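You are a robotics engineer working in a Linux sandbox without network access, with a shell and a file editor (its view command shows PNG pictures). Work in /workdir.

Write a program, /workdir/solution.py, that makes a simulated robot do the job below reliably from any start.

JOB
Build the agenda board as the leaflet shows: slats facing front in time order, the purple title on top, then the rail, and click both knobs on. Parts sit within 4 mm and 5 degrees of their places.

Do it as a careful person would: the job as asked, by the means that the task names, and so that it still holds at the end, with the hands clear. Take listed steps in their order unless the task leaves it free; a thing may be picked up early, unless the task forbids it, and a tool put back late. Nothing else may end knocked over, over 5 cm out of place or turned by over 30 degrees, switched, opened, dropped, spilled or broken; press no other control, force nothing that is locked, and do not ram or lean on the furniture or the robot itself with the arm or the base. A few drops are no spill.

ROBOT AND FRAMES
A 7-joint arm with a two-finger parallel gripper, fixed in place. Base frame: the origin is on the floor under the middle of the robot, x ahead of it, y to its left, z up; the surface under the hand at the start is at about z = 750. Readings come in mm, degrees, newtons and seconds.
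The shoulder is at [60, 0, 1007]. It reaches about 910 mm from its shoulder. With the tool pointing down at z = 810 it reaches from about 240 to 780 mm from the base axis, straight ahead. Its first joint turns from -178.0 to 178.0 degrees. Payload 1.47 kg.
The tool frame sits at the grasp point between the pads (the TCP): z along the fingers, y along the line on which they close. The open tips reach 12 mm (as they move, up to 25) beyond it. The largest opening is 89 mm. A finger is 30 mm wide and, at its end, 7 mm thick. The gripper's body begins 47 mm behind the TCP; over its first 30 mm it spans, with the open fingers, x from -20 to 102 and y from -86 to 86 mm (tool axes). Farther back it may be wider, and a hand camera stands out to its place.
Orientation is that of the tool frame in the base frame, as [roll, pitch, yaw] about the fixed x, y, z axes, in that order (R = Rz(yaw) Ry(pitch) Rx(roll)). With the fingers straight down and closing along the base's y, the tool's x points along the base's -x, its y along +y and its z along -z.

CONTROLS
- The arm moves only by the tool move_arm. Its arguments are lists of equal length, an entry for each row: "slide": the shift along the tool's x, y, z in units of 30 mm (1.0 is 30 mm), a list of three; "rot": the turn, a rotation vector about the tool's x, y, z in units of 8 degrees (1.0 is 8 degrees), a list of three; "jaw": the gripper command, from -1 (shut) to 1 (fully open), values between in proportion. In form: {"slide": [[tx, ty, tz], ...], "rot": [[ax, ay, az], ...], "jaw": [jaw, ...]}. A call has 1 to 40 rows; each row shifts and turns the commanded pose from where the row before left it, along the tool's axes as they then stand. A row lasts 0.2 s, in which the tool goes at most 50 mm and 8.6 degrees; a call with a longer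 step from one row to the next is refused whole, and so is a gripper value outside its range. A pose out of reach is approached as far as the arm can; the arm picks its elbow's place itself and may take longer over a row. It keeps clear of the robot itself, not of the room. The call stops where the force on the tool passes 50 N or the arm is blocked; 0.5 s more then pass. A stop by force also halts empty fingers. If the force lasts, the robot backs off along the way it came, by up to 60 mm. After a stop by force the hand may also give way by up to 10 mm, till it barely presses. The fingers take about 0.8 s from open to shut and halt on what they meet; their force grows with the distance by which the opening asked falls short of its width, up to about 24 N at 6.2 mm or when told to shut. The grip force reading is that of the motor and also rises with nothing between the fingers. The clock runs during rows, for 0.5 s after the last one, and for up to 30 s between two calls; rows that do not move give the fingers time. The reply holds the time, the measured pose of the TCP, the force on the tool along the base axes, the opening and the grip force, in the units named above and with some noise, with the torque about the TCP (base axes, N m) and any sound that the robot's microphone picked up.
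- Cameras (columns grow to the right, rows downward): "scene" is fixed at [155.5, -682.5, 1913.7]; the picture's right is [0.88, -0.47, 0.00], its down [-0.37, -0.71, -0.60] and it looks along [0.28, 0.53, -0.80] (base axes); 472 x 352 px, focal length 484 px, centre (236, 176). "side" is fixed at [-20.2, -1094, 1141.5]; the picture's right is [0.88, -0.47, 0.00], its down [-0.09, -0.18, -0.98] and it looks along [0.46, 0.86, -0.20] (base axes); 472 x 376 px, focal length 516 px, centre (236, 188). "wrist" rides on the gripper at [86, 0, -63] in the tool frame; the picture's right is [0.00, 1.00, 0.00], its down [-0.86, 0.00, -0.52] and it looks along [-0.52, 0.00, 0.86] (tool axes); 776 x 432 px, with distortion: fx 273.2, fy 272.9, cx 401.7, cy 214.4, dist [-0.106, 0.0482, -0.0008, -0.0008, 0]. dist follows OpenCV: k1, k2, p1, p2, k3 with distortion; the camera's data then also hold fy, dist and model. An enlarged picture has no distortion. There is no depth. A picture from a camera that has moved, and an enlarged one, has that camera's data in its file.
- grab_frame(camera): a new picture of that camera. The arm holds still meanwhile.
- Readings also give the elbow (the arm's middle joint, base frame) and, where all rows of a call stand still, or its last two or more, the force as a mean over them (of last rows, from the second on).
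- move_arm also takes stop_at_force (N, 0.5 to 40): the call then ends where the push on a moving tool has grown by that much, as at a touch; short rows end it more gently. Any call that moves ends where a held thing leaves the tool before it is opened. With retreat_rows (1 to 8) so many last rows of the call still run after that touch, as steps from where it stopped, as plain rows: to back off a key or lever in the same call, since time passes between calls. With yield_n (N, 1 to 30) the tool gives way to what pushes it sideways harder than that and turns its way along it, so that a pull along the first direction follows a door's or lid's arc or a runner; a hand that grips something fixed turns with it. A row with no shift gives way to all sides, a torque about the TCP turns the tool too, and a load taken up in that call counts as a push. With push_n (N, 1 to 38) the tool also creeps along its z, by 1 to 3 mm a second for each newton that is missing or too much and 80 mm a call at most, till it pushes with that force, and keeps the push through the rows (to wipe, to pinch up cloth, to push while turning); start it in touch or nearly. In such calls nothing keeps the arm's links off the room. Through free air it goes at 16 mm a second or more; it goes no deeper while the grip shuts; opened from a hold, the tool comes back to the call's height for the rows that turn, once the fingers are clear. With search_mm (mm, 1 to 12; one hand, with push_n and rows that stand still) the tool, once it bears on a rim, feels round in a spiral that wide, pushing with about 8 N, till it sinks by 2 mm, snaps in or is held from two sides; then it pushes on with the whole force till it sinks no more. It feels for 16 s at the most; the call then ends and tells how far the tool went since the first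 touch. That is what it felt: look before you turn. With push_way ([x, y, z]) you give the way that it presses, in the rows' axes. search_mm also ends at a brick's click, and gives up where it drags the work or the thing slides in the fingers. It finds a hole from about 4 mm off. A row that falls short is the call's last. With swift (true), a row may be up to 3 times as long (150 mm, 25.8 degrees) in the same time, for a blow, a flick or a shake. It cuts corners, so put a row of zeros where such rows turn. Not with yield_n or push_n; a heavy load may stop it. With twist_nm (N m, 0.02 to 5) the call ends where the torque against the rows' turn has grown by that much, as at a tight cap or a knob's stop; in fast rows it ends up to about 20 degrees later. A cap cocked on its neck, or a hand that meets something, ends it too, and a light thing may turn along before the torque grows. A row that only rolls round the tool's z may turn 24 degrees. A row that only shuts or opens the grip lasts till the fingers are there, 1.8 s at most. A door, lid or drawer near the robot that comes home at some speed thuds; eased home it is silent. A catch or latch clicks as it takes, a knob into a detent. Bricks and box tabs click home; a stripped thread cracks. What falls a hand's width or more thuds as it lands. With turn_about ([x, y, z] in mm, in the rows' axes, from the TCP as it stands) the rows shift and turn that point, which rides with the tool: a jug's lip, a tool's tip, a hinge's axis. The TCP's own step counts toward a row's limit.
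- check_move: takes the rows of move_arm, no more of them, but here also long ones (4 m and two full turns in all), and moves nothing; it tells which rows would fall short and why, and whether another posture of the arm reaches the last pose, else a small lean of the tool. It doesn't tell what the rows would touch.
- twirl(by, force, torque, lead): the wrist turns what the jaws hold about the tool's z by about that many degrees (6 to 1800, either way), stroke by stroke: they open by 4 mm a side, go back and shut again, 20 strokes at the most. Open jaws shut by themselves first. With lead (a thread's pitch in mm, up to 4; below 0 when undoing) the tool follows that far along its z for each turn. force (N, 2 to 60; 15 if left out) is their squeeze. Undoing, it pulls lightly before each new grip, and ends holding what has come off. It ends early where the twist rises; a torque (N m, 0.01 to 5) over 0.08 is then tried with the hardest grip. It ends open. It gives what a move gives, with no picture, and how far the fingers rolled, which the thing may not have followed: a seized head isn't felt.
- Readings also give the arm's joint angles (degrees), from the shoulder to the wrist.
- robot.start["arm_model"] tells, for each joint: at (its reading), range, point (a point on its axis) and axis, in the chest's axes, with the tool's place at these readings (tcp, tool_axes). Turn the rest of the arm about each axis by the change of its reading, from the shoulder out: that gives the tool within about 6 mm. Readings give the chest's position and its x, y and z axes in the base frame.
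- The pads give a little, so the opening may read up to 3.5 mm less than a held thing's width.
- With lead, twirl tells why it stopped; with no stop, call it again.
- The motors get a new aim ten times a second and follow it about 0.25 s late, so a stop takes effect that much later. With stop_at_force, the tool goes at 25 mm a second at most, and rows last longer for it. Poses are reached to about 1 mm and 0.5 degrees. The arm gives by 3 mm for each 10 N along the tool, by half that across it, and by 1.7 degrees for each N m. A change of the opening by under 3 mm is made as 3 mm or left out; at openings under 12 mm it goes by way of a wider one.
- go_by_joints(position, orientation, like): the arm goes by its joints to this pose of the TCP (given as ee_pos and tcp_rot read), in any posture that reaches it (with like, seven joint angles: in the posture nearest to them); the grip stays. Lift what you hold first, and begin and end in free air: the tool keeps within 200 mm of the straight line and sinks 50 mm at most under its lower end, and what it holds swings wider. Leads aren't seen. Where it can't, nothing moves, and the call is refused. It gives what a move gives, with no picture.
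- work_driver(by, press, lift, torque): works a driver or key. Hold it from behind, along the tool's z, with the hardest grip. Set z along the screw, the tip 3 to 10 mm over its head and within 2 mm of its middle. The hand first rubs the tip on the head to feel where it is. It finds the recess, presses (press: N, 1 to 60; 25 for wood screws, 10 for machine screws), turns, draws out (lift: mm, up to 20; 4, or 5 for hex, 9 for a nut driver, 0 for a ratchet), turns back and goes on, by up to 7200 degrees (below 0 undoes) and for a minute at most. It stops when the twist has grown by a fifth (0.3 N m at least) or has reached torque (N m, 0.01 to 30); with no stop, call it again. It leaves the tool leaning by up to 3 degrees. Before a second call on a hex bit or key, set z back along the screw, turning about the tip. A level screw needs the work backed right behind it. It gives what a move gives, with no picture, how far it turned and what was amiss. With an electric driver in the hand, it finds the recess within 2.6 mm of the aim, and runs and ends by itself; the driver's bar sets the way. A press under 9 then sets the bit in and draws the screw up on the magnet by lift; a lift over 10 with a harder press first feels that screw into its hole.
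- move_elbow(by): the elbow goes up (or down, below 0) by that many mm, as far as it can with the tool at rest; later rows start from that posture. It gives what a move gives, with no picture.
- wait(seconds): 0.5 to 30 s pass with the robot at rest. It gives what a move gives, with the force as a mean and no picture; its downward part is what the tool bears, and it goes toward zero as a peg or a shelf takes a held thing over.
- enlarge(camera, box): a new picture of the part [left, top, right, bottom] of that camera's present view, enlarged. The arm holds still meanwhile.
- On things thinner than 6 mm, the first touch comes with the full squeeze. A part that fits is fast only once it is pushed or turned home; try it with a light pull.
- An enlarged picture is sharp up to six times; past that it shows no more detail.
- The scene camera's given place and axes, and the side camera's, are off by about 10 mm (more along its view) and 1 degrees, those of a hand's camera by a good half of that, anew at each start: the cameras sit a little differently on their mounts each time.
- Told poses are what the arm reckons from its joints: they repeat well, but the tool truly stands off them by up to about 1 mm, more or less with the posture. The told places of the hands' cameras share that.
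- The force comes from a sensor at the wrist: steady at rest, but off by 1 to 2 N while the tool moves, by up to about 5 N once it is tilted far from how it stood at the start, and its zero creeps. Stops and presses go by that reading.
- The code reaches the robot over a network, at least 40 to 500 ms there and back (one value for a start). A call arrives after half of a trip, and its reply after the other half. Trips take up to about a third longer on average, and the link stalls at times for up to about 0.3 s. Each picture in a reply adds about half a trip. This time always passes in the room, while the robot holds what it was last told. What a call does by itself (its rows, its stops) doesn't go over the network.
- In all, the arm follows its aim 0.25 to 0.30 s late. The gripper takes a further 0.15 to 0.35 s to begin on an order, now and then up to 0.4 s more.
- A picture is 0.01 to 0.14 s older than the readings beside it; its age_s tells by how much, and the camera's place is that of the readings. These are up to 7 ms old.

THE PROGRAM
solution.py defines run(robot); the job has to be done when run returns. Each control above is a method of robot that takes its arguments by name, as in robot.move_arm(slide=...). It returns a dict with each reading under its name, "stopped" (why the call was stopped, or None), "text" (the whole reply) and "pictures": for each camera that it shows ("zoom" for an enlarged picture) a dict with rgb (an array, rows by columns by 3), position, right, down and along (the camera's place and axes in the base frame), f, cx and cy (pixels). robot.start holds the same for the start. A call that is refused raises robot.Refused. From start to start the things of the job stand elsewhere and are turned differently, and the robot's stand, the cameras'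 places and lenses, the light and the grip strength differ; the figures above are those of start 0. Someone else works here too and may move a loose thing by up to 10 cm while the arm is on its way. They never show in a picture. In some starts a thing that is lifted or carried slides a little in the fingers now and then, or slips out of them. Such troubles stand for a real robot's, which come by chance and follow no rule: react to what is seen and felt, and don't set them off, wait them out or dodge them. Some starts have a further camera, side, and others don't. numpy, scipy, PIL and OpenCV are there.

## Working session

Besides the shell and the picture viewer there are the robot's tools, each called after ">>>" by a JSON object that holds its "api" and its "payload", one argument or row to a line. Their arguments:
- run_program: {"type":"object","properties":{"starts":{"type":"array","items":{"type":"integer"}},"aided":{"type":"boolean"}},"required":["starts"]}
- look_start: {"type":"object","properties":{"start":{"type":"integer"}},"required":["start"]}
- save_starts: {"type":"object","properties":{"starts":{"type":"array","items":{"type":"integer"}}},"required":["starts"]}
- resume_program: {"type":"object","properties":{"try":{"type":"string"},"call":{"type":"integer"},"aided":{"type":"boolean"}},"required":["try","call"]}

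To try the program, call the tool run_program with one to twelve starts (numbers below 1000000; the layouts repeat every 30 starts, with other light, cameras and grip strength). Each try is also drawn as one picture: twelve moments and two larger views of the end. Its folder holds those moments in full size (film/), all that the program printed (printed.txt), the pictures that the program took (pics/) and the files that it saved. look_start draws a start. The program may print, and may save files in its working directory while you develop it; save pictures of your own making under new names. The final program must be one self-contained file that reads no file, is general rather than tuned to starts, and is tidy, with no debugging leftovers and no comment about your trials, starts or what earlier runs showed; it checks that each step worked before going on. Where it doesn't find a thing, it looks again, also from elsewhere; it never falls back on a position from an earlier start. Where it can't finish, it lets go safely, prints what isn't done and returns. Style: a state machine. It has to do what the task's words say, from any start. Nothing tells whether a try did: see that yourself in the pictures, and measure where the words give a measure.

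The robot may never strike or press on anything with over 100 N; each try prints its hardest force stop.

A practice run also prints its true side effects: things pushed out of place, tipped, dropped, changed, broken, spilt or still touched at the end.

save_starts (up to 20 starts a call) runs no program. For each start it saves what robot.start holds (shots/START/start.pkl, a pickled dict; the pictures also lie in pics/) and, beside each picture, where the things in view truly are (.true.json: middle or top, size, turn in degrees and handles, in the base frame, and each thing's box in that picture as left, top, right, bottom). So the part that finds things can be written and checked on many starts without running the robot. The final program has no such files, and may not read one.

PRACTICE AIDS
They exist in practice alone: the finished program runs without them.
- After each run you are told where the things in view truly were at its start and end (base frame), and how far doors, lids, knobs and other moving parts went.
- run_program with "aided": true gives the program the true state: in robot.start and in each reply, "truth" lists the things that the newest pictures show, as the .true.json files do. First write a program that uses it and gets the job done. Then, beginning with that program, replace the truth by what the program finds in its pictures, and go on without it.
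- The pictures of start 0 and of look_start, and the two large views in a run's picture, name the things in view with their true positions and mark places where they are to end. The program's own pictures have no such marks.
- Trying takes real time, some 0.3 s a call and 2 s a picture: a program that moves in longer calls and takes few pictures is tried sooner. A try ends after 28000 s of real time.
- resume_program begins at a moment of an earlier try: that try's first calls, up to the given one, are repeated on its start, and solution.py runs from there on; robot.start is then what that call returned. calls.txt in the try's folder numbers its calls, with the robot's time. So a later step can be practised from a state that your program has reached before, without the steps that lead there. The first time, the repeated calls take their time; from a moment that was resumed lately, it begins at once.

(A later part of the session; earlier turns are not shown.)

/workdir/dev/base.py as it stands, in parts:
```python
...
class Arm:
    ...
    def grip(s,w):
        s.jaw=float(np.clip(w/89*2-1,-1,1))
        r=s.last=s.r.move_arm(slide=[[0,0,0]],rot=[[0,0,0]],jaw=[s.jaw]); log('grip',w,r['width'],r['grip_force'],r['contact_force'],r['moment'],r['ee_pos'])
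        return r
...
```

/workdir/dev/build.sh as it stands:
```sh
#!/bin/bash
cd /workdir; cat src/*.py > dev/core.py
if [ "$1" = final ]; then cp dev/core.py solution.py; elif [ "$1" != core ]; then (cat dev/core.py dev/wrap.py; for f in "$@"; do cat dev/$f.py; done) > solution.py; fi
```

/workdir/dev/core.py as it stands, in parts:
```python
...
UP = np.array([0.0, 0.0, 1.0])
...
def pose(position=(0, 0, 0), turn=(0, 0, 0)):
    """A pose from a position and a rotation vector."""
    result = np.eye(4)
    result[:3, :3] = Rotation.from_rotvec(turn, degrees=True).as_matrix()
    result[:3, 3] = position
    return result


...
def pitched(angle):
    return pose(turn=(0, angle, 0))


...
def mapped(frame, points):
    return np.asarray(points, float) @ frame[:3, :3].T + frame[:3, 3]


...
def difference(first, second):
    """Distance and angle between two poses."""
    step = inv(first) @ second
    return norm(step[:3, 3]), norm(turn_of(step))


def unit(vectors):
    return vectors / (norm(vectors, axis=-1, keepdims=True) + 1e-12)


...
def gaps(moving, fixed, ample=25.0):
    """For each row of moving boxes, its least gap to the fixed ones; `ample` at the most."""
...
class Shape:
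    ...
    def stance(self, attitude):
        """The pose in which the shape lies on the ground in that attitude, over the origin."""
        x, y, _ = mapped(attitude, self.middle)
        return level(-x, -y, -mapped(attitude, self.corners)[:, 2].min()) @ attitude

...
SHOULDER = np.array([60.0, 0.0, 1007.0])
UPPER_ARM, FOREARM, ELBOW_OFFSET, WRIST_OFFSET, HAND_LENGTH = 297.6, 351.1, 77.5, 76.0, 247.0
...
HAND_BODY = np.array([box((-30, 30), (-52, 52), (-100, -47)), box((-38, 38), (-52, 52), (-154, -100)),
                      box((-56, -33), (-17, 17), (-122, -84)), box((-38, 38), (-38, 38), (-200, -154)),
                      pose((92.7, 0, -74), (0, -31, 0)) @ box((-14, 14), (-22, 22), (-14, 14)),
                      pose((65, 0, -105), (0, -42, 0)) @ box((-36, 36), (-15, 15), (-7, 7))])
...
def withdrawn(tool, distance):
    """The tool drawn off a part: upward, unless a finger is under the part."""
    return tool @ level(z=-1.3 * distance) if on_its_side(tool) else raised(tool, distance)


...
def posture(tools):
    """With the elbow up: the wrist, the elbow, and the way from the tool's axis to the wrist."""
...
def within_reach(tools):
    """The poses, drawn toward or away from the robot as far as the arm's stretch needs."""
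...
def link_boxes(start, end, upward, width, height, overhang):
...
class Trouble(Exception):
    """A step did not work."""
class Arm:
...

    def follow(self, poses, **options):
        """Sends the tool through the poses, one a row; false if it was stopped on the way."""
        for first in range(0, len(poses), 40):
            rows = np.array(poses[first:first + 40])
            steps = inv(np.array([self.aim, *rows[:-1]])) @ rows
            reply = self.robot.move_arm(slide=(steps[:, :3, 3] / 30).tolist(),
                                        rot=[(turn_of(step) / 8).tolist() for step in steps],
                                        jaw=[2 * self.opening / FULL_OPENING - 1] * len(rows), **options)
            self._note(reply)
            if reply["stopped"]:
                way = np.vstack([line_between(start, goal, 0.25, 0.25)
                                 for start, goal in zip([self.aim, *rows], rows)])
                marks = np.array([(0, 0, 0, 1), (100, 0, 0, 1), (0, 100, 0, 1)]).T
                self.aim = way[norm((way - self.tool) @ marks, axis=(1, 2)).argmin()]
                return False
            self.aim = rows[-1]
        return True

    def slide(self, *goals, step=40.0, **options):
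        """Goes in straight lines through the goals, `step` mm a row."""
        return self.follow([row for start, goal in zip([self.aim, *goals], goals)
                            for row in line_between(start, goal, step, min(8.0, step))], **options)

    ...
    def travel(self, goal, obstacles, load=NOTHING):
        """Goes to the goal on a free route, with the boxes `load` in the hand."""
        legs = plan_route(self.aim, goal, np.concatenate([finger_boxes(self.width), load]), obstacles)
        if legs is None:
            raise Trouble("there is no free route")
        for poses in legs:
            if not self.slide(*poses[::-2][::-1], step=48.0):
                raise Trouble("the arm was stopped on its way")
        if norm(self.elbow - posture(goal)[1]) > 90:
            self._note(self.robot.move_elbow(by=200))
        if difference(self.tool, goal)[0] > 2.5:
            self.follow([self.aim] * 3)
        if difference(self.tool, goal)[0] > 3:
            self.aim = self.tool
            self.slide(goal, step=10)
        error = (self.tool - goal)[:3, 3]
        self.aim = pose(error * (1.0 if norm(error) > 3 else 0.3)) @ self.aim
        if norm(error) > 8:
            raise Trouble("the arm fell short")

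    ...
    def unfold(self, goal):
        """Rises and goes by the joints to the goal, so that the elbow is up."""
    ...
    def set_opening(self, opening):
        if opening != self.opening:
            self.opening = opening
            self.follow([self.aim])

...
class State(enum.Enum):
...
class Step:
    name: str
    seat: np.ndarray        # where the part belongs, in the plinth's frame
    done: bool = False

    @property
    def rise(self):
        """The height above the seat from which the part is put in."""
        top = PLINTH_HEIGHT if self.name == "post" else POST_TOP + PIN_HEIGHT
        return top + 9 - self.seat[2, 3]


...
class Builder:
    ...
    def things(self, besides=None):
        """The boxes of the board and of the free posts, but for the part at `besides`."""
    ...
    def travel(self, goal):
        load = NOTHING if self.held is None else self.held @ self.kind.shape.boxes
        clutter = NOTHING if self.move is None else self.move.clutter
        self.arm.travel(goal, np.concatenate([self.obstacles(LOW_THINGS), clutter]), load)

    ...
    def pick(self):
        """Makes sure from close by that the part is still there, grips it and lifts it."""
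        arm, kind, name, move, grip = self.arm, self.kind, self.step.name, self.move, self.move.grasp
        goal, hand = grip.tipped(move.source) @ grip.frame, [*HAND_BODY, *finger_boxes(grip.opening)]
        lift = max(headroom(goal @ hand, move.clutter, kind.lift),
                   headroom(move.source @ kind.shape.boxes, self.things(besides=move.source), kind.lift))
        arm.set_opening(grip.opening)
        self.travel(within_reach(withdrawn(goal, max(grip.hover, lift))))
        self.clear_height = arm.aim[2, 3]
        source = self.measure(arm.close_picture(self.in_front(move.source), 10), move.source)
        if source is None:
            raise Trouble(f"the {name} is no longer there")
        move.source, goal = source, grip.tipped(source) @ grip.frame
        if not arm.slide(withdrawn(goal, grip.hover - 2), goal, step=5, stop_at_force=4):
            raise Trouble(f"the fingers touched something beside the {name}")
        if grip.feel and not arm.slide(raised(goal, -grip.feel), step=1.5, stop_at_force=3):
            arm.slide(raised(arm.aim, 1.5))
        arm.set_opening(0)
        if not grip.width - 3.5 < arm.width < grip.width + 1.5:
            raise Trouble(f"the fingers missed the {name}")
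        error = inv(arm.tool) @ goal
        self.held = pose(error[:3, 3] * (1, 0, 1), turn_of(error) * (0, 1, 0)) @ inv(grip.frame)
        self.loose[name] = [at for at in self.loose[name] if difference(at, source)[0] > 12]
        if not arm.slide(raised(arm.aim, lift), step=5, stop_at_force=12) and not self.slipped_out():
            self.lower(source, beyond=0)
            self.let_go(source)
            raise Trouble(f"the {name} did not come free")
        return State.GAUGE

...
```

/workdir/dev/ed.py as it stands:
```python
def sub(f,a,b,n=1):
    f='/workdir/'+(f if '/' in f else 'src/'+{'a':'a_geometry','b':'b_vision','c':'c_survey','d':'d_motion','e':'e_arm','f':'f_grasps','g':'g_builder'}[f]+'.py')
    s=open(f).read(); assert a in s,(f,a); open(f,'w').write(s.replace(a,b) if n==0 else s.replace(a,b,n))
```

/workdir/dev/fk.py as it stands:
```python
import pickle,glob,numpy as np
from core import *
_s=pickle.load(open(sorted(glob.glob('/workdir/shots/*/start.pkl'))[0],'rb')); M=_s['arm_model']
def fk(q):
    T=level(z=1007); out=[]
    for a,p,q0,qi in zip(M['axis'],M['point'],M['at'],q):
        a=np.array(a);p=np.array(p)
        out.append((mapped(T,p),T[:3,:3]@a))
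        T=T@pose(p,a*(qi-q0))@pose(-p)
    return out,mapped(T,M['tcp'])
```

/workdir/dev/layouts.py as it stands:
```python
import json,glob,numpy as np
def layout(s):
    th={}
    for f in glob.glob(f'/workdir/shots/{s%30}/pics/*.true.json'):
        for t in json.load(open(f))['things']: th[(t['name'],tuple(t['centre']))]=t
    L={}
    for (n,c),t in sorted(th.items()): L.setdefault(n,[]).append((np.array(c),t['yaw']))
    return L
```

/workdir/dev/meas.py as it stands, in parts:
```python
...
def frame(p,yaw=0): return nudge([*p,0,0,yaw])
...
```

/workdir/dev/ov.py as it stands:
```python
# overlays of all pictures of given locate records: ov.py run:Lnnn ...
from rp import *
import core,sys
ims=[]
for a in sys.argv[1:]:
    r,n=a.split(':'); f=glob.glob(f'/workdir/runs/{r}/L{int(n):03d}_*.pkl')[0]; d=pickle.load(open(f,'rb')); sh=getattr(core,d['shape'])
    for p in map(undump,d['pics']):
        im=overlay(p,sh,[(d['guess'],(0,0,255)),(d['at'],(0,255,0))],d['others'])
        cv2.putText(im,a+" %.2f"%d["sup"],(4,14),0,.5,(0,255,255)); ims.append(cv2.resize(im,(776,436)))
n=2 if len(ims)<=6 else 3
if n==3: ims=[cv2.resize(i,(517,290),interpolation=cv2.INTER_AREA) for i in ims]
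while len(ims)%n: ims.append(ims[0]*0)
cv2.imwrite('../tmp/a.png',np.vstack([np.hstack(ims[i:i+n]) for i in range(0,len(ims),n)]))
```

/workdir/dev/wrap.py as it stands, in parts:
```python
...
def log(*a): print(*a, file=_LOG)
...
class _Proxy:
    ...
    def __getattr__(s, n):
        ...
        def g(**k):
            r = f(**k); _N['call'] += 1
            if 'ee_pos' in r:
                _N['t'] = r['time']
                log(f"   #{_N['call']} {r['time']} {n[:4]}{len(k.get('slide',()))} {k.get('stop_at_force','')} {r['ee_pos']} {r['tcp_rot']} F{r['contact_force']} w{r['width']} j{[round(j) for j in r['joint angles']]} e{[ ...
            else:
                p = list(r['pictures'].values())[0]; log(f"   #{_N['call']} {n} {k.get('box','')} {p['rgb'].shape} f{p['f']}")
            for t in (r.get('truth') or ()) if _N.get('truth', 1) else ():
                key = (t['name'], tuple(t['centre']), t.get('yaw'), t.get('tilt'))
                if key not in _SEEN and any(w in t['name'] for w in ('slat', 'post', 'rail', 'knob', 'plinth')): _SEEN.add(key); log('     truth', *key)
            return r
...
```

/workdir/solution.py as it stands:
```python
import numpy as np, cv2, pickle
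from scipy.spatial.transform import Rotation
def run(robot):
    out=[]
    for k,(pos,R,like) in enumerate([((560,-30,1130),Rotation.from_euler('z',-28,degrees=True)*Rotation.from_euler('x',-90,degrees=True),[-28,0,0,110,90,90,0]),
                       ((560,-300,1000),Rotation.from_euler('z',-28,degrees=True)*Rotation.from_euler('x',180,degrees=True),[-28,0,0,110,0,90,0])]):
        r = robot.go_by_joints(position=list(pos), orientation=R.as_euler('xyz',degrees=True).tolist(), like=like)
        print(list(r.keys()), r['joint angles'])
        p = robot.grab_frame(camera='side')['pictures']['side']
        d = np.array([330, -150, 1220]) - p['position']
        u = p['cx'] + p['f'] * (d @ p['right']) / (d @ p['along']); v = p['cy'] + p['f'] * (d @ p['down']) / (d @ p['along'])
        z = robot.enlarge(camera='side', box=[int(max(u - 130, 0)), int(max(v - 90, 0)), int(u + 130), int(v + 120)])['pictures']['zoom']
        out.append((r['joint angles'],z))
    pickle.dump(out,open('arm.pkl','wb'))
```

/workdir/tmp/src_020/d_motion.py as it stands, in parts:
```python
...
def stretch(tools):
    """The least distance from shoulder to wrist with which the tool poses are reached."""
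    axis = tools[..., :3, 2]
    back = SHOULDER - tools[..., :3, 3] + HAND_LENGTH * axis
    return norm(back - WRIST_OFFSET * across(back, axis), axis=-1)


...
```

View /workdir/tmp/a.png

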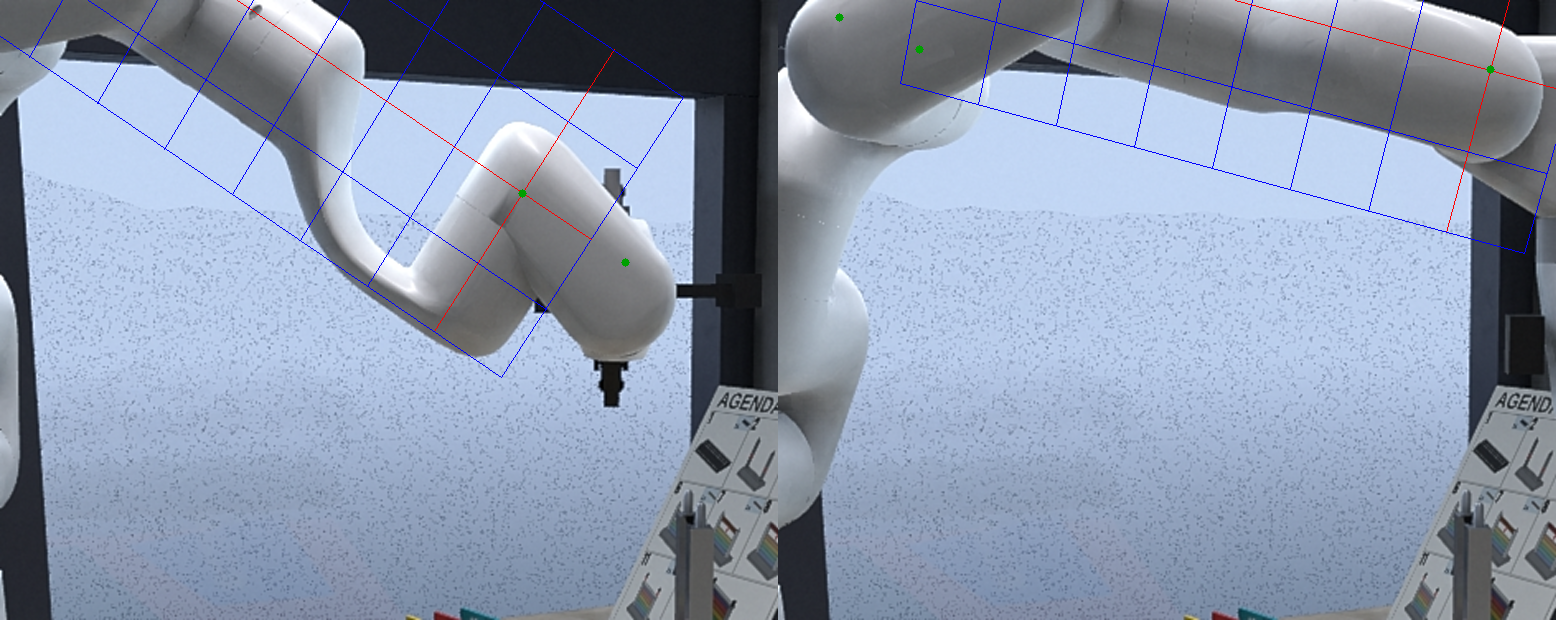

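```bash
cd /workdir/dev; cat t11.py; cat > /tmp/e1.py <<'E'
from ed import sub
sub('d','''    """With the elbow up: the wrist, the elbow, and the way from the tool's axis to the wrist."""''',
'''    """With the elbow up: the wrist, the elbow, the way from the tool's axis to the wrist, and the
    way from there along the forearm."""''')
sub('d','    return wrist, elbow, offset\n','    return wrist, elbow, offset, unit(forearm_end - wrist)\n')
sub('d','''def body_boxes(tools, carried):
    """For each tool pose the boxes of arm and hand; `carried` adds boxes in the tool frame."""
    wrist, elbow, offset = posture(tools)
    links = [link_boxes(wrist - WRIST_OFFSET * offset, wrist, tools[:, :3, 2], 55, 47, 40),
             link_boxes(wrist, elbow, UP, 65, 52, 0), link_boxes(elbow, SHOULDER, UP, 65, 55, 0)]
    return np.concatenate([tools[:, None] @ np.concatenate([HAND_BODY, carried]),
                           np.stack(links, axis=1)], axis=1)
''','''def arm_boxes(tools):
    """For each tool pose the boxes of the links. The forearm swings out to one side of the wrist."""
    wrist, elbow, offset, forearm = posture(tools)
    side = np.cross(offset, tools[:, :3, 2])
    bulge = wrist + 50 * side
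    return np.stack([link_boxes(wrist - WRIST_OFFSET * offset, wrist, tools[:, :3, 2], 55, 47, 40),
                     link_boxes(bulge, bulge + 105 * forearm, np.cross(side, forearm), 52, 46, 42),
                     link_boxes(wrist, elbow, UP, 58, 48, 0),
                     link_boxes(elbow, SHOULDER, UP, 65, 55, 0)], axis=1)


def body_boxes(tools, carried):
    """For each tool pose the boxes of arm and hand; `carried` adds boxes in the tool frame."""
    return np.concatenate([tools[:, None] @ np.concatenate([HAND_BODY, carried]), arm_boxes(tools)], axis=1)
''')
E
PYTHONPATH=. python /tmp/e1.py; ./build.sh core; timeout 550 python t11.py $(seq 0 29) 2>&1 | tail -32
```

```text
# dry run of the state machine with a fake robot and true poses
from core import *
import core, pickle, sys, time
from layouts import layout
np.set_printoptions(precision=0,suppress=True,linewidth=200)
class Fake:
    class Refused(Exception): pass
    def __init__(s,n):
        s.start=pickle.load(open(f'/workdir/shots/{n}/start.pkl','rb')); s.T=aimed(s.start['ee_pos'],180,0); s.w=89; s.worst=99; s.rows=0
        s.T[:3,:3]=Rotation.from_euler('xyz',s.start['tcp_rot'],degrees=True).as_matrix()
    def rep(s): return {'ee_pos':s.T[:3,3],'tcp_rot':Rotation.from_matrix(s.T[:3,:3]).as_euler('xyz',degrees=True),'width':s.w,'elbow':posture(s.T)[1],'joint angles':[0]*7,'stopped':None,'heard':'snap'}
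    def move_arm(s,slide,rot,jaw,**k):
        for a,b in zip(slide,rot):
            assert norm(a)*30<=50 and norm(b)*8<=8.6
            s.T=s.T@pose(np.array(a)*30,np.array(b)*8); s.rows+=1
            sp=spare_reach(s.T[None])
            if sp<s.worst and s.b.state!='SURVEY': s.worst=sp; s.where=(s.b.state,s.b.step and s.b.step.name,s.T[:3,3].round(),round(float(stretch(s.T))))
        s.w=(jaw[-1]+1)/2*89
        if s.w<1: s.w=s.b.move.grasp.width
        return s.rep()
    def go_by_joints(s,position,orientation,like):
        s.T=pose(position); s.T[:3,:3]=Rotation.from_euler('xyz',orientation,degrees=True).as_matrix(); return s.rep()
class PV:
    def __init__(s,pts): s.pts=pts
    def clutter(s,near): return NOTHING
    def clearance(s,p):
        from scipy.spatial import cKDTree
        return cKDTree(s.pts).query(p[...,:2])[0]-5
class B(Builder):
    def survey(s):
        L=s.L; P=lambda n,z:[level(c[0],c[1],z,y) for c,y in L[n]]
        s.plinth=P('agenda plinth',750)[0]; s.plinth_seen=True; s.steps=leaflet_steps(s.plinth)
        s.leads={'post':P('grooved post',756),'rail':P('top rail',764),'knob':P('black knob',750),**{c:P(c+' slat',756) for c in SLAT_HUES}}
        pts=np.vstack([mapped(a,KINDS[n].shape.points) for n,v in s.leads.items() for a in v]+[mapped(s.plinth,PLINTH.points)]+[mapped(a,box_corners((-30,0,30),(-30,0,30),(0,))) for a in s.leads['post']])
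        s.plan_view=PV(pts[:,:2]); s.table_edge=max(485,pts[:,1].max()+40)
        s.arm.close_picture=lambda *a:None; s.arm.unfold(NEUTRAL); return State.FIND
    def measure(s,p,g,*a): return g
    def examine(s,lead): s.look_at(s.kind.shape,lead,35,azimuth(lead[:3,3])+180); return lead
    def measure_held(s,*a,**k): pass
    def align(s): return s.move.place
    def plan(s):
        r=super().plan(); m=s.move; g=m.grasp
        t=np.array([raised(g.tipped(m.source),h)@g.frame for h in (0,s.kind.lift)])
        if not m.direct or spare_reach(t)<6 or g.lean>4: s.notes.append(f"{s.step.name}{'' if m.direct else '*'}(t{np.degrees(np.arccos(-g.frame[2,2])):.0f} o{norm(g.frame[:2,3]):.0f} l{g.lean} sp{spare_reach(t):.0f})")
        return r
    def best_resting_place(s):
        t=time.time(); r=super().best_resting_place(); s.notes.append(f'@{r[:3,3]}z{r[2,2]:.0f} {time.time()-t:.1f}s'); return r
    def clutter_around(s,at): return NOTHING
    def measure_spread(s): pass
    def search(s,lead):
        for side in (1,-1): s.look_at(s.kind.shape,lead,50,bearing(side*s.kind.shape.centre(lead)[:3,1]))
        return lead
for st in State:
    if st is not State.DONE:
        def w(f,n):
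            def g(s): s.state=n; return f(s)
            return g
        setattr(B,st.name.lower(),w(getattr(B,st.name.lower()),st.name))
core.print=lambda *a:B.cur.notes.append('!'+a[0]) if 'built' not in a[0] else None
for n in () if __name__!='__main__' else map(int,sys.argv[1:]) if sys.argv[1:] else range(30):
    t=time.time(); r=Fake(n); b=B(r); r.b=b; b.L=layout(n); b.notes=[]; b.state=''; B.cur=b; b.run()
    print(n,f'{time.time()-t:.0f}s',*dict.fromkeys(b.notes),f'worst {r.worst:.0f} {r.where}' if r.worst<-2 else '',flush=True)
0 3s 
1 4s 
2 6s teal*(t8 o0 l0 sp54) @[ 420. -320.  750.]z1 1.2s 
3 7s blue*(t8 o0 l0 sp74) @[380.  40. 750.]z1 0.8s worst -8 ('FIND', 'blue', array([ 294.,   29., 1027.]), 182)
4 4s 
5 5s teal(t20 o8 l8 sp16) 
6 5s 
7 4s 
8 14s teal*(t30 o0 l0 sp51) @[ 540. -360.  750.]z1 0.7s yellow*(t20 o8 l0 sp80) @[ 540. -360.  750.]z1 0.8s red*(t20 o8 l0 sp53) 
9 4s 
10 6s teal*(t20 o8 l4 sp59) @[ 380. -120.  750.]z1 0.8s worst -6 ('FIND', 'teal', array([ 305.,  -91., 1023.]), 184)
11 4s 
12 4s 
13 4s 
14 5s teal(t20 o8 l12 sp48) 
15 3s 
16 4s teal(t20 o8 l8 sp16) 
17 5s teal(t20 o8 l16 sp1) red(t20 o8 l12 sp18) 
18 7s teal*(t8 o0 l4 sp17) @[ 620. -360.  750.]z1 0.9s yellow(t20 o8 l8 sp7) red*(t8 o0 l0 sp29) 
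19 4s 
20 8s teal*(t20 o8 l0 sp40) @[380.  40. 750.]z1 0.8s yellow(t20 o8 l8 sp15) red*(t20 o8 l0 sp68) @[380.  40. 750.]z1 0.9s worst -9 ('FIND', 'teal', array([ 303.,   30., 1025.]), 181)
21 3s 
22 3s teal(t20 o8 l-4 sp3) 
23 4s 
24 6s 
25 5s teal(t20 o8 l8 sp20) 
26 4s 
27 4s 
28 4s 
29 4s 
```

```bash
cd /workdir/dev; grep -n "def arm_boxes" -A14 ../src/d_motion.py | head -20; cat > t32.py <<'E'
from fk import *
import re,sys
np.set_printoptions(precision=0,suppress=True,linewidth=200)
rows=[];drift=[]
for d in sorted(glob.glob('/workdir/runs/021*')+glob.glob('/workdir/runs/019*')):
    last=None
    for l in open(d+'/log.txt'):
        m=re.match(r'\s+#(\d+) \S+ move(\d+) \S* (\[.*?\]) (\[.*?\]).* j(\[.*?\]) e(\[.*?\])',l)
        if m:
            T=pose(eval(m[3])); T[:3,:3]=Rotation.from_euler('xyz',eval(m[4]),degrees=True).as_matrix()
            q=eval(m[5]); o,_=fk(q); w,ax=o[5]; W,E,off,f=posture(T); side=np.cross(off,T[:3,2])
            err=(w-90*ax)-(W+90*side); err2=(w-90*ax-100*o[4][1])-(W+90*side+100*f)
            e=np.array(eval(m[6]))-E; rows.append((norm(e),norm(err),-err[2],-err2[2],int(m[2])==0,q[2],stretch(T)))
rows=np.array(rows)
for a,b in ((0,10),(10,25),(25,40),(40,60),(60,90),(90,999)):
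    r=rows[(rows[:,0]>=a)&(rows[:,0]<b)]; print(a,b,len(r),'err',np.percentile(r[:,1],(50,95,100)),'down',np.percentile(r[:,2],(50,95,100)),np.percentile(r[:,3],(50,95,100)))
r=rows[rows[:,4]>0]; print('after move_elbow',len(r),np.percentile(r[:,0],(50,75,90,100)))
E
timeout 500 python t32.py
```

```text
105:def arm_boxes(tools):
106-    """For each tool pose the boxes of the links. The forearm swings out to one side of the wrist."""
107-    wrist, elbow, offset, forearm = posture(tools)
108-    side = np.cross(offset, tools[:, :3, 2])
109-    bulge = wrist + 50 * side
110-    return np.stack([link_boxes(wrist - WRIST_OFFSET * offset, wrist, tools[:, :3, 2], 55, 47, 40),
111-                     link_boxes(bulge, bulge + 105 * forearm, np.cross(side, forearm), 52, 46, 42),
112-                     link_boxes(wrist, elbow, UP, 58, 48, 0),
113-                     link_boxes(elbow, SHOULDER, UP, 65, 55, 0)], axis=1)
114-
115-
116-def body_boxes(tools, carried):
117-    """For each tool pose the boxes of arm and hand; `carried` adds boxes in the tool frame."""
118-    return np.concatenate([tools[:, None] @ np.concatenate([HAND_BODY, carried]), arm_boxes(tools)], axis=1)
119-
0 10 1509 err [ 4.  8. 11.] down [ 0.  5. 10.] [-0.  4.  7.]
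10 25 1007 err [ 9. 14. 22.] down [ 0.  7. 10.] [0. 5. 9.]
25 40 741 err [15. 24. 50.] down [ 1.  8. 15.] [ 2.  8. 15.]
40 60 781 err [22. 33. 60.] down [ 1. 11. 18.] [ 3. 11. 22.]
60 90 679 err [30. 45. 73.] down [ 3. 15. 29.] [ 6. 18. 43.]
90 999 260 err [ 51.  82. 145.] down [ 5. 24. 48.] [16. 42. 93.]
after move_elbow 153 [ 58.  73.  91. 480.]
```

```bash
cd /workdir/dev; cat > /tmp/e1.py <<'E'
from ed import sub
sub('d','''bulge + 105 * forearm, np.cross(side, forearm), 52, 46, 42),''','''bulge + 105 * forearm, np.cross(side, forearm), 60, 48, 42),''')
sub('e','''            if reply["stopped"]:
''','''            if reply["stopped"] or "leant on" in reply["text"]:
''')
sub('e','''        if norm(self.elbow - posture(goal)[1]) > 90:
''','''        if self.elbow_drift > 90:
''')
sub('e','''    def follow(self, poses, **options):''','''    @property
    def elbow_drift(self):
        """How far the elbow has swung from the place for which routes are planned."""
        return norm(self.elbow - posture(self.tool)[1])

    def follow(self, poses, **options):''')
sub('g','''        arm.set_opening(grip.opening)
        self.travel(within_reach(withdrawn(goal, max(grip.hover, lift))))
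''','''        arm.set_opening(grip.opening)
        if arm.elbow_drift > 20 and gaps(arm_boxes(goal[None]), self.things(), 60.0)[0] < 60:
            arm.unfold(arm.aim)
        self.travel(within_reach(withdrawn(goal, max(grip.hover, lift))))
''')
sub('g','''        if not arm.slide(withdrawn(goal, grip.hover - 2), goal, step=5, stop_at_force=4):
            raise Trouble(f"the fingers touched something beside the {name}")
''','''        unhindered = arm.slide(withdrawn(goal, grip.hover - 2), goal, step=5, stop_at_force=4)
        if not unhindered or difference(arm.tool, goal)[0] > 7:
            raise Trouble(f"the hand did not get to the {name}")
''')
sub('dev/t11.py',"'stopped':None,","'stopped':None,'text':'',")
sub('dev/wrap.py','''            if 'ee_pos' in r:
''','''            for ln in r['text'].split('\\n'):
                if ':' not in ln[:22] and ln.strip() and 'stopped' not in ln: log('   ?? text', ln[:150])
            if 'ee_pos' in r:
''')
E
PYTHONPATH=. python /tmp/e1.py; ./build.sh core; timeout 550 python t11.py $(seq 0 29) 2>&1 | grep -E '\(|!' ; python ov.py 021_start102:85 021_start102:93 021_start107:90 021_start110:102
```

```text
0 4s orange(t20 o8 l12 sp52) 
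2 9s teal*(t8 o0 l0 sp54) @[ 420. -320.  750.]z1 1.8s 
3 6s blue*(t8 o0 l0 sp74) @[380.  40. 750.]z1 0.8s worst -8 ('FIND', 'blue', array([ 294.,   29., 1027.]), 182)
4 5s blue(t20 o8 l8 sp87) 
5 5s teal(t20 o8 l8 sp16) 
8 13s teal*(t30 o0 l0 sp51) @[ 540. -360.  750.]z1 0.6s yellow*(t20 o8 l0 sp80) @[ 540. -360.  750.]z1 0.7s red*(t20 o8 l0 sp53) 
10 7s teal*(t20 o8 l4 sp59) @[ 380. -120.  750.]z1 1.1s worst -6 ('FIND', 'teal', array([ 305.,  -91., 1023.]), 184)
14 9s teal*(t8 o0 l8 sp11) @[ 380. -120.  750.]z1 0.8s worst -6 ('PICK', 'teal', array([ 303.,  -92., 1024.]), 184)
16 7s teal(t20 o8 l8 sp16) 
17 4s teal(t20 o8 l16 sp1) red(t20 o8 l12 sp18) 
18 10s teal*(t8 o0 l4 sp17) @[ 620. -360.  750.]z1 1.0s yellow(t20 o8 l8 sp7) red*(t8 o0 l0 sp29) @[ 620. -360.  750.]z1 1.5s 
20 8s teal*(t20 o8 l0 sp40) @[380.  40. 750.]z1 1.0s yellow(t20 o8 l8 sp15) red*(t20 o8 l0 sp68) worst -9 ('FIND', 'teal', array([ 303.,   30., 1025.]), 181)
21 3s teal(t20 o8 l8 sp63) 
22 5s teal(t20 o8 l-4 sp3) 
25 4s teal(t20 o8 l8 sp20) 
```

View /workdir/tmp/a.png

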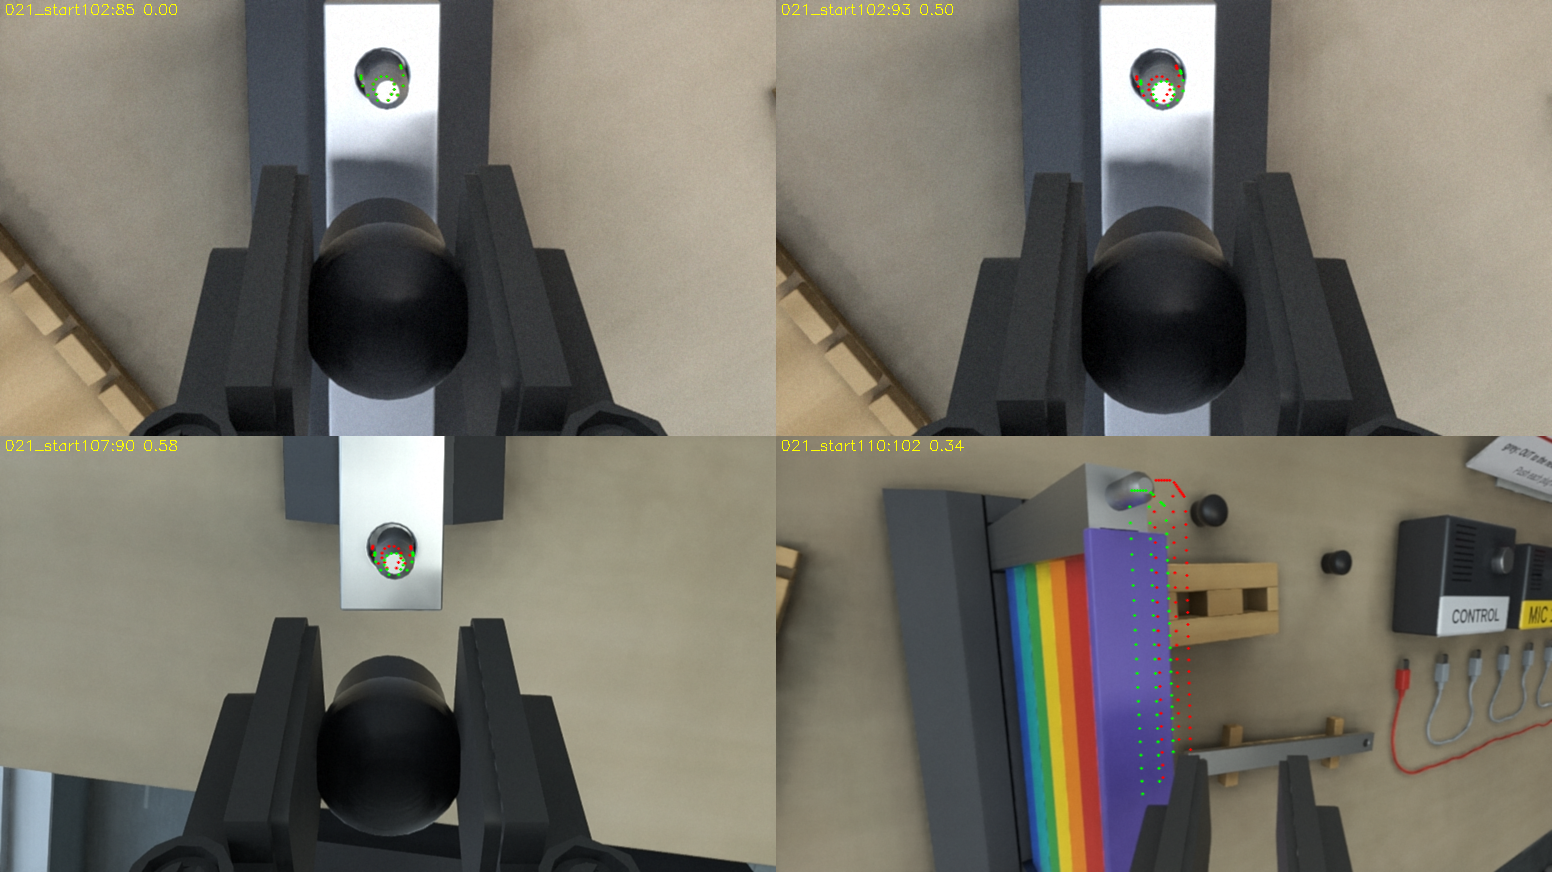

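```bash
cd /workdir/dev; awk '/TROUBLE CARRY/{f=1} f' ../runs/021_start110/log.txt | grep -E "^==|L[0-9]{3}_|grasp|TROUBLE|print|spot" | sed -E 's/ +/ /g; s/\[ /[/g; s/ call.*//' | awk '/CHECK purple/{exit} {print}' | cut -c1-140
```

```text
!! TROUBLE CARRY the arm was stopped on its way
== RECOVER purple
== SURVEY purple
 spot metal (547,-189,83) (535,-291,83) (493,95,0) (670,98,0) (337,235,25) 20.6s
 spot black (766,-100,0) (733,-250,0) (496,8,0) (775,-580,0) (799,-520,0) 4.2s
 spot purple (606,261,92) (612,181,100) (586,338,109) (611,416,83) (590,91,80) 8.0s
 spot purple (601,258,92) (598,339,92) (611,160,97) (613,419,80) (674,218,34) 8.5s
== FIND purple
 L075_SLAT sup 0.14 d [-34.68 -3.96 -13.42] r [-1.79 0.49 -10.68] at [594.01 256.98 736.59] r[-1.83 0.32 -77.59] 6.6s
 L076_SLAT sup 0.18 d [-1.18 0.18 0.03] r [-2.36 -1.87 0.89] at [593.54 257.67 736.65] r[-4.2 -1.53 -76.67] 5.3s
 L077_SLAT sup 0.14 d [-37.64 -4.21 -0.66] r [-2.69 -4.77 -10.95] at [601.14 260.6 750.82] r[42.78 -4.99 -77.76] 4.1s
 L078_SLAT sup 0.25 d [1.66 4.94 -7.54] r [17.6 -7.12 -2.82] at [608.73 259.15 746.32] r[60.87 -11.32 -83.21] 1.7s
 L079_SLAT sup 0.15 d [-36.99 -13.86 -0.48] r [-2.72 -9.21 -7.37] at [595.94 258.45 751.58] r[87.86 -9.35 -74.12] 1.2s
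 L080_SLAT sup 0.15 d [0.03 -0.03 -0.15] r [-0.3 -0.15 -0.04] at [595.93 258.41 751.37] r[87.56 -9.5 -74.11] 0.6s
 L081_SLAT sup 0.15 d [-36.6 -11.33 -6.12] r [-8.73 -4.56 -8.54] at [596.01 258.98 761.26] r[126.62 -5.17 -75.08] 1.5s
 L082_SLAT sup 0.19 d [-2.76 4.06 3.82] r [25.14 -5.26 -2.45] at [595.33 262.17 768.43] r[152.19 -9.23 -80.84] 1.7s
 L083_SLAT sup 0.35 d [-1.67 11.88 -15.81] r [-5.51 3.25 0.24] at [595.83 258.43 751.26] r[-5.51 3.26 91.75] 3.4s
 L084_SLAT sup 0.45 d [0.04 -8.32 0.51] r [-46.07 -0. 2.63] at [612.4 259.22 756.26] r[-51.66 3.26 91.76] 3.8s
 L085_SLAT sup 0.95 d [-0.47 1.94 -13.13] r [45.62 3.13 -1.21] at [592.56 260.2 764.25] r[90.63 3.27 91.77] 1.8s
 L086_SLAT sup 0.95 d [-0. 0.01 -0. ] r [0.1 -0. -0. ] at [592.55 260.2 764.27] r[90.73 3.27 91.77] 0.2s
 L087_SLAT sup 0.95 d [-0.47 1.95 -5.38] r [0.73 3.26 0.07] at [592.55 260.2 764.27] r[90.74 3.26 91.77] 2.9s
 L088_SLAT sup 0.95 d [0. -0. -0.] r [-0.01 0. 0. ] at [592.55 260.2 764.27] r[90.73 3.27 91.77] 0.1s
 L089_SLAT sup 0.95 d [-0.49 1.97 -13.13] r [-43.99 3.04 1.34] at [592.53 260.18 764.33] r[91. 3.24 91.77] 1.9s
 L090_SLAT sup 0.95 d [0.02 -0.02 -0.01] r [-0.27 0.02 0.01] at [592.55 260.2 764.27] r[90.73 3.27 91.77] 0.1s
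 print 0.0
 print 0.0
 print 0.01
 print 0.01
 print 0.0
 print 0.0
 print 0.01
 print 0.01
== PLAN purple
 grasp [0. 29.53 12. ] r[-90. 0. 165.] lean 0.0 direct False
== PICK purple
 L091_SLAT sup 1.00 d [-0.87 -0.5 0.37] r [-0. 0.02 0.03] at [616.01 261.78 764.34] r[89.27 -3.25 -88.2 ] 0.0s
== GAUGE purple
 L092_SLAT sup 1.00 d [0.22 0.22 -0. ] r [-0.02 -0. -0.06] at [615.52 262.3 798.89] r[89.14 -3.25 -88.25] 0.0s
== SET_DOWN purple
== GAUGE purple
 L093_SLAT sup 1.00 d [0.06 -0.04 0. ] r [0.01 -0. 0.04] at [618.75 43.45 1008.1 ] r[90.25 -0.15 -179.31] 0.0s
== FIND purple
 L094_SLAT sup 0.66 d [4.23 2.15 -6.9 ] r [6.43 0.15 -0.02] at [615.12 52.54 948.76] r[6.43 0.15 -179.35] 0.9s
 L095_SLAT sup 0.65 d [0.06 0. 0. ] r [0.01 -0. 0. ] at [615.06 52.54 948.76] r[6.43 0.15 -179.35] 0.9s
 L096_SLAT sup 0.65 d [-10.84 9.88 1.7 ] r [-10.33 0.12 0.04] at [630.34 39.51 957.66] r[34.67 0.12 -179.32] 0.8s
 L097_SLAT sup 0.70 d [-0.46 0.23 0.42] r [2.65 -0.03 -0.09] at [630.79 38.83 958.41] r[37.32 0.09 -179.4 ] 0.8s
 L098_SLAT sup 0.68 d [0.47 -0.48 -0.05] r [13.46 0.17 -0.05] at [618.93 44.89 960.82] r[103.46 0.17 -179.37] 0.9s
 L099_SLAT sup 0.68 d [0. 0. -0.] r [0.01 0.01 -0. ] at [618.93 44.89 960.82] r[103.48 0.18 -179.38] 0.9s
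 L100_SLAT sup 0.43 d [-1.51 -6.64 0.51] r [18.13 0.14 -0.01] at [620.76 57.32 977.05] r[153.13 0.14 -179.33] 0.8s
 L101_SLAT sup 0.42 d [0.01 0.01 -0.01] r [0.08 0. -0. ] at [620.75 57.32 977.04] r[153.21 0.14 -179.33] 0.9s
 print 0.0
 print 0.0
 print 0.009
 print 0.0
 print 0.0
 print 0.0
 print 0.009
 print 0.0
== PLAN purple
 grasp [-8. 0. 31.62] r[180. -20. 180.] lean 0 direct False
== PICK purple
 L102_SLAT sup 0.34 d [3.36 -6.49 -0.13] r [-0.01 -0. 0.15] at [627.38 45.29 958.27] r[37.31 0.09 -179.25] 0.1s
!! TROUBLE PICK the purple is no longer there
== RECOVER purple
== FIND purple
 L103_SLAT sup 0.58 d [2.91 -7.67 -8.42] r [2.78 0.16 0.03] at [627.75 53.17 948.33] r[2.78 0.15 -179.37] 0.6s
 L104_SLAT sup 0.58 d [-0. -0. 0.] r [0. 0. -0.] at [627.75 53.17 948.33] r[2.78 0.16 -179.37] 0.9s
 L105_SLAT sup 0.57 d [12.56 -17.62 -22.07] r [-22.78 0.06 0.06] at [618.01 59.06 933.8 ] r[22.22 0.07 -179.35] 0.8s
 L106_SLAT sup 0.57 d [0.01 -0. -0. ] r [-0.01 0. -0. ] at [618.01 59.07 933.79] r[22.2 0.07 -179.35] 1.1s
 L107_SLAT sup 0.96 d [11.4 -9.1 -2.06] r [2.24 0.18 0.04] at [619.33 43.1 957.63] r[92.24 0.18 -179.35] 0.8s
 L108_SLAT sup 0.93 d [-0.11 0.08 -0.17] r [-1.17 -0.1 0.05] at [619.46 43.01 957.22] r[91.07 0.08 -179.31] 0.1s
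 L109_SLAT sup 0.37 d [10.7 -15.16 -1.32] r [20.93 0.14 0.02] at [619.87 56.26 976.61] r[155.93 0.14 -179.35] 0.6s
 L110_SLAT sup 0.55 d [-3.36 -1.61 4.56] r [-9.91 0. 0.04] at [623.24 56.09 980.17] r[146.01 0.14 -179.33] 0.9s
 print 0.0
 print 0.0
 print 0.007
 print 0.009
 print 0.0
 print 0.0
 print 0.007
 print 0.009
== PLAN purple
 grasp [-8. 0. 31.62] r[180. -20. 180.] lean 0 direct False
== PICK purple
 L111_SLAT sup 1.00 d [1.31 -3.51 1.71] r [-0.03 0.08 0.93] at [618.3 46.51 958.92] r[91.04 0.16 -178.38] 0.0s
== GAUGE purple
 L112_SLAT sup 1.00 d [0.14 0.46 0. ] r [-0. -0. 0.09] at [618.74 46.51 994.15] r[91.36 -0.06 -178.39] 0.0s
== SET_DOWN purple
== GAUGE purple
 L113_SLAT sup 1.00 d [-0.32 0.03 0. ] r [-0. 0. -0.03] at [379.37 39.08 799.87] r[-0.15 0.02 -89.86] 0.0s
== FIND purple
 L114_SLAT sup 0.79 d [0.68 -0.24 0.89] r [-0.74 0.02 -0.07] at [379.61 39.33 750.89] r[-0.74 0.02 -90.07] 1.0s
 L115_SLAT sup 0.77 d [0.06 0. 0. ] r [-0. -0. -0.01] at [379.61 39.26 750.89] r[-0.75 0.02 -90.07] 1.1s
 L116_SLAT sup 0.32 d [0.16 0.13 2.64] r [-20.63 0.03 -0.07] at [385.08 39.84 751.96] r[24.37 0.02 -90.08] 1.0s
 L117_SLAT sup 0.77 d [0.55 -0.37 0. ] r [-25.11 0. 0.01] at [379.61 39.3 750.89] r[-0.74 0.02 -90.07] 1.0s
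 L118_SLAT sup 0.35 d [-5.04 1.07 34.3 ] r [-19.66 -0.01 -0.08] at [392.37 45.02 782.76] r[70.34 -0.02 -90.07] 1.0s
 L119_SLAT sup 0.26 d [0.6 -0.89 -1.71] r [-12.85 0.07 -0. ] at [390.3 44.43 778.64] r[57.49 0.05 -90.08] 0.9s
 L120_SLAT sup 0.34 d [0.99 -1.94 -1.51] r [8.42 0.03 -0.08] at [385.21 38.99 768.38] r[143.42 0.04 -90.08] 1.0s
 L121_SLAT sup 0.70 d [-0.63 -2.15 4.76] r [18.13 -0.01 -0. ] at [379.71 39.63 774.89] r[161.55 0.03 -90.08] 1.1s
 print 0.0
 print 0.326
 print 0.013
 print 0.0
 print 0.0
 print 0.326
 print 0.013
 print 0.0
== PLAN purple
 grasp [8. 0. 31.62] r[180. -20. 0.] lean 0 direct True
== PICK purple
 L122_SLAT sup 0.99 d [-1.3 -0.69 0.07] r [-0.07 -0.01 0.16] at [378.9 40.59 750.96] r[-0.81 0.01 -89.91] 0.0s
== GAUGE purple
 L123_SLAT sup 1.00 d [-0.55 0.33 0. ] r [-0. -0. 0.03] at [378.4 41.04 785.56] r[-0.65 0.02 -89.8 ] 0.0s
== CARRY purple
== INSERT purple
 L124_SLAT sup 1.00 d [-0.27 -0.14 -0. ] r [0. 0. 0.] at [619.81 56.27 981.67] r[-0.22 -0. 0.54] 0.0s
 L125_POST sup 0.93 d [-0.18 0.75 0.28] r [-0.06 0.01 0.15] at [725.07 57.82 757.86] r[0.06 -0.01 -179.19] 0.0s
== RELEASE purple
```

```bash
cd /workdir/dev; cat > /tmp/e1.py <<'E'
from ed import sub
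sub('g','''            if support < 0.45:
                self.plinth_seen = self.troubled is not State.INSERT
                raise Trouble("the board doesn't show where it was")
            shift = pose(mapped(at @ inv(anchor), middle) - middle)
''','''            if support > 0.45:
                shift = pose(mapped(at @ inv(anchor), middle) - middle)
            elif shape is landmarks[0][0]:
                self.plinth_seen = self.troubled is not State.INSERT
                raise Trouble("the board doesn't show where it was")
''')
sub('a','''LYING_KNOB = KNOB.stance(pitched(90))
''','''LYING_KNOB, TIPPED_KNOB, UPENDED_KNOB = [KNOB.stance(pitched(angle)) for angle in (82, 145, 180)]
''')
E
PYTHONPATH=. python /tmp/e1.py; cat t21.py; cat exp1.py | head -60; grep -h "truth.*knob" ../runs/016*/log.txt ../runs/017*/log.txt | awk '{print $(NF-2),$NF}' | sort | uniq -c | sort -rn | head -12
```

```text
# dry run: a stray part in a random place and stance
from t11 import *
what=sys.argv[1]; rng=np.random.default_rng(int(sys.argv[2]))
class S(B):
    def survey(s):
        if s.surveys: return State.FINISH
        B.survey(s); s.surveys=1
        k={'post':int(rng.integers(0,2)),'slat':int(rng.integers(2,9)),'rail':9,'knob':10}[what.split('_')[0]]
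        for st in s.steps[:k]: st.done=True; s.leads[st.name].pop(0)
        s.steps=s.steps[:k+1] if what[:4]!='post' else s.steps[:2]
        name=s.step.name; src=s.leads[name].pop(0)
        stance={'post':lambda:UPRIGHT,'post_l':lambda:LYING_POSTS[rng.integers(4)],'slat':lambda:FLAT_SLATS[rng.integers(2)],'slat_u':lambda:UPENDED_SLAT,'slat_s':lambda:UPRIGHT,
                'rail':lambda:UPRIGHT,'knob':lambda:LYING_KNOB}[what]()
        for _ in range(500):
            f=rng.random(); p=f*src[:2,3]+(1-f)*s.plinth[:2,3]+rng.normal(0,25,2)
            at=level(*p,TABLE,rng.random()*360)@stance
            if s.plan_view.clearance(mapped(at,s.kind.shape.points)).min()>0 and gaps((at@s.kind.shape.boxes)[None],s.things())[0]>2: break
        s.leads[name].insert(0,at); s.astray.add(name); s.notes.append(f'{name} at {at[:2,3]} {bearing(s.kind.shape.centre(at)[:3,0]):.0f} plinth {s.plinth[:2,3]} {bearing(s.plinth[:3,0]):.0f}')
        return State.FIND
for n in range(int(sys.argv[3]),30,int(sys.argv[4])):
    t=time.time(); r=Fake(n); b=S(r); r.b=b; b.L=layout(n); b.notes=[]; b.state=''; B.cur=b; b.run()
    print(n,f'{time.time()-t:.0f}s',*dict.fromkeys(b.notes),f'worst {r.worst:.0f} {r.where}' if r.worst<-2 else '',flush=True)
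def _choose(rng):
    if rng.random() < 0.0: return {}
    return {i: 1 for i in (2, 4, 6, 8, 9, 10, 11)}
_rec = Builder.recover
def _rec2(self):
    if self.held is not None and self.arm.empty:
        self.held = None; self.arm.set_opening(89); self.step.done = True; self.setbacks = 0
        while self.step and self.steps.index(self.step) in (3, 5, 7): self.step.done = True
        if self.step is None:
            for s in self.steps[2:]: s.done = False
            for _ in range(3): self.survey()
            return State.DONE
        return State.FIND
    return _rec(self)
Builder.recover = _rec2
     15 763.0) 0
      6 808.0) 0
      2 762.0) 80
      1 807.0) 0
      1 776.0) 180
      1 765.0) 145
      1 765.0) 143
      1 762.0) 83
      1 721.0) 104
      1 15.0) 153
      1 14.0) 166
      1 13.0) 180
```

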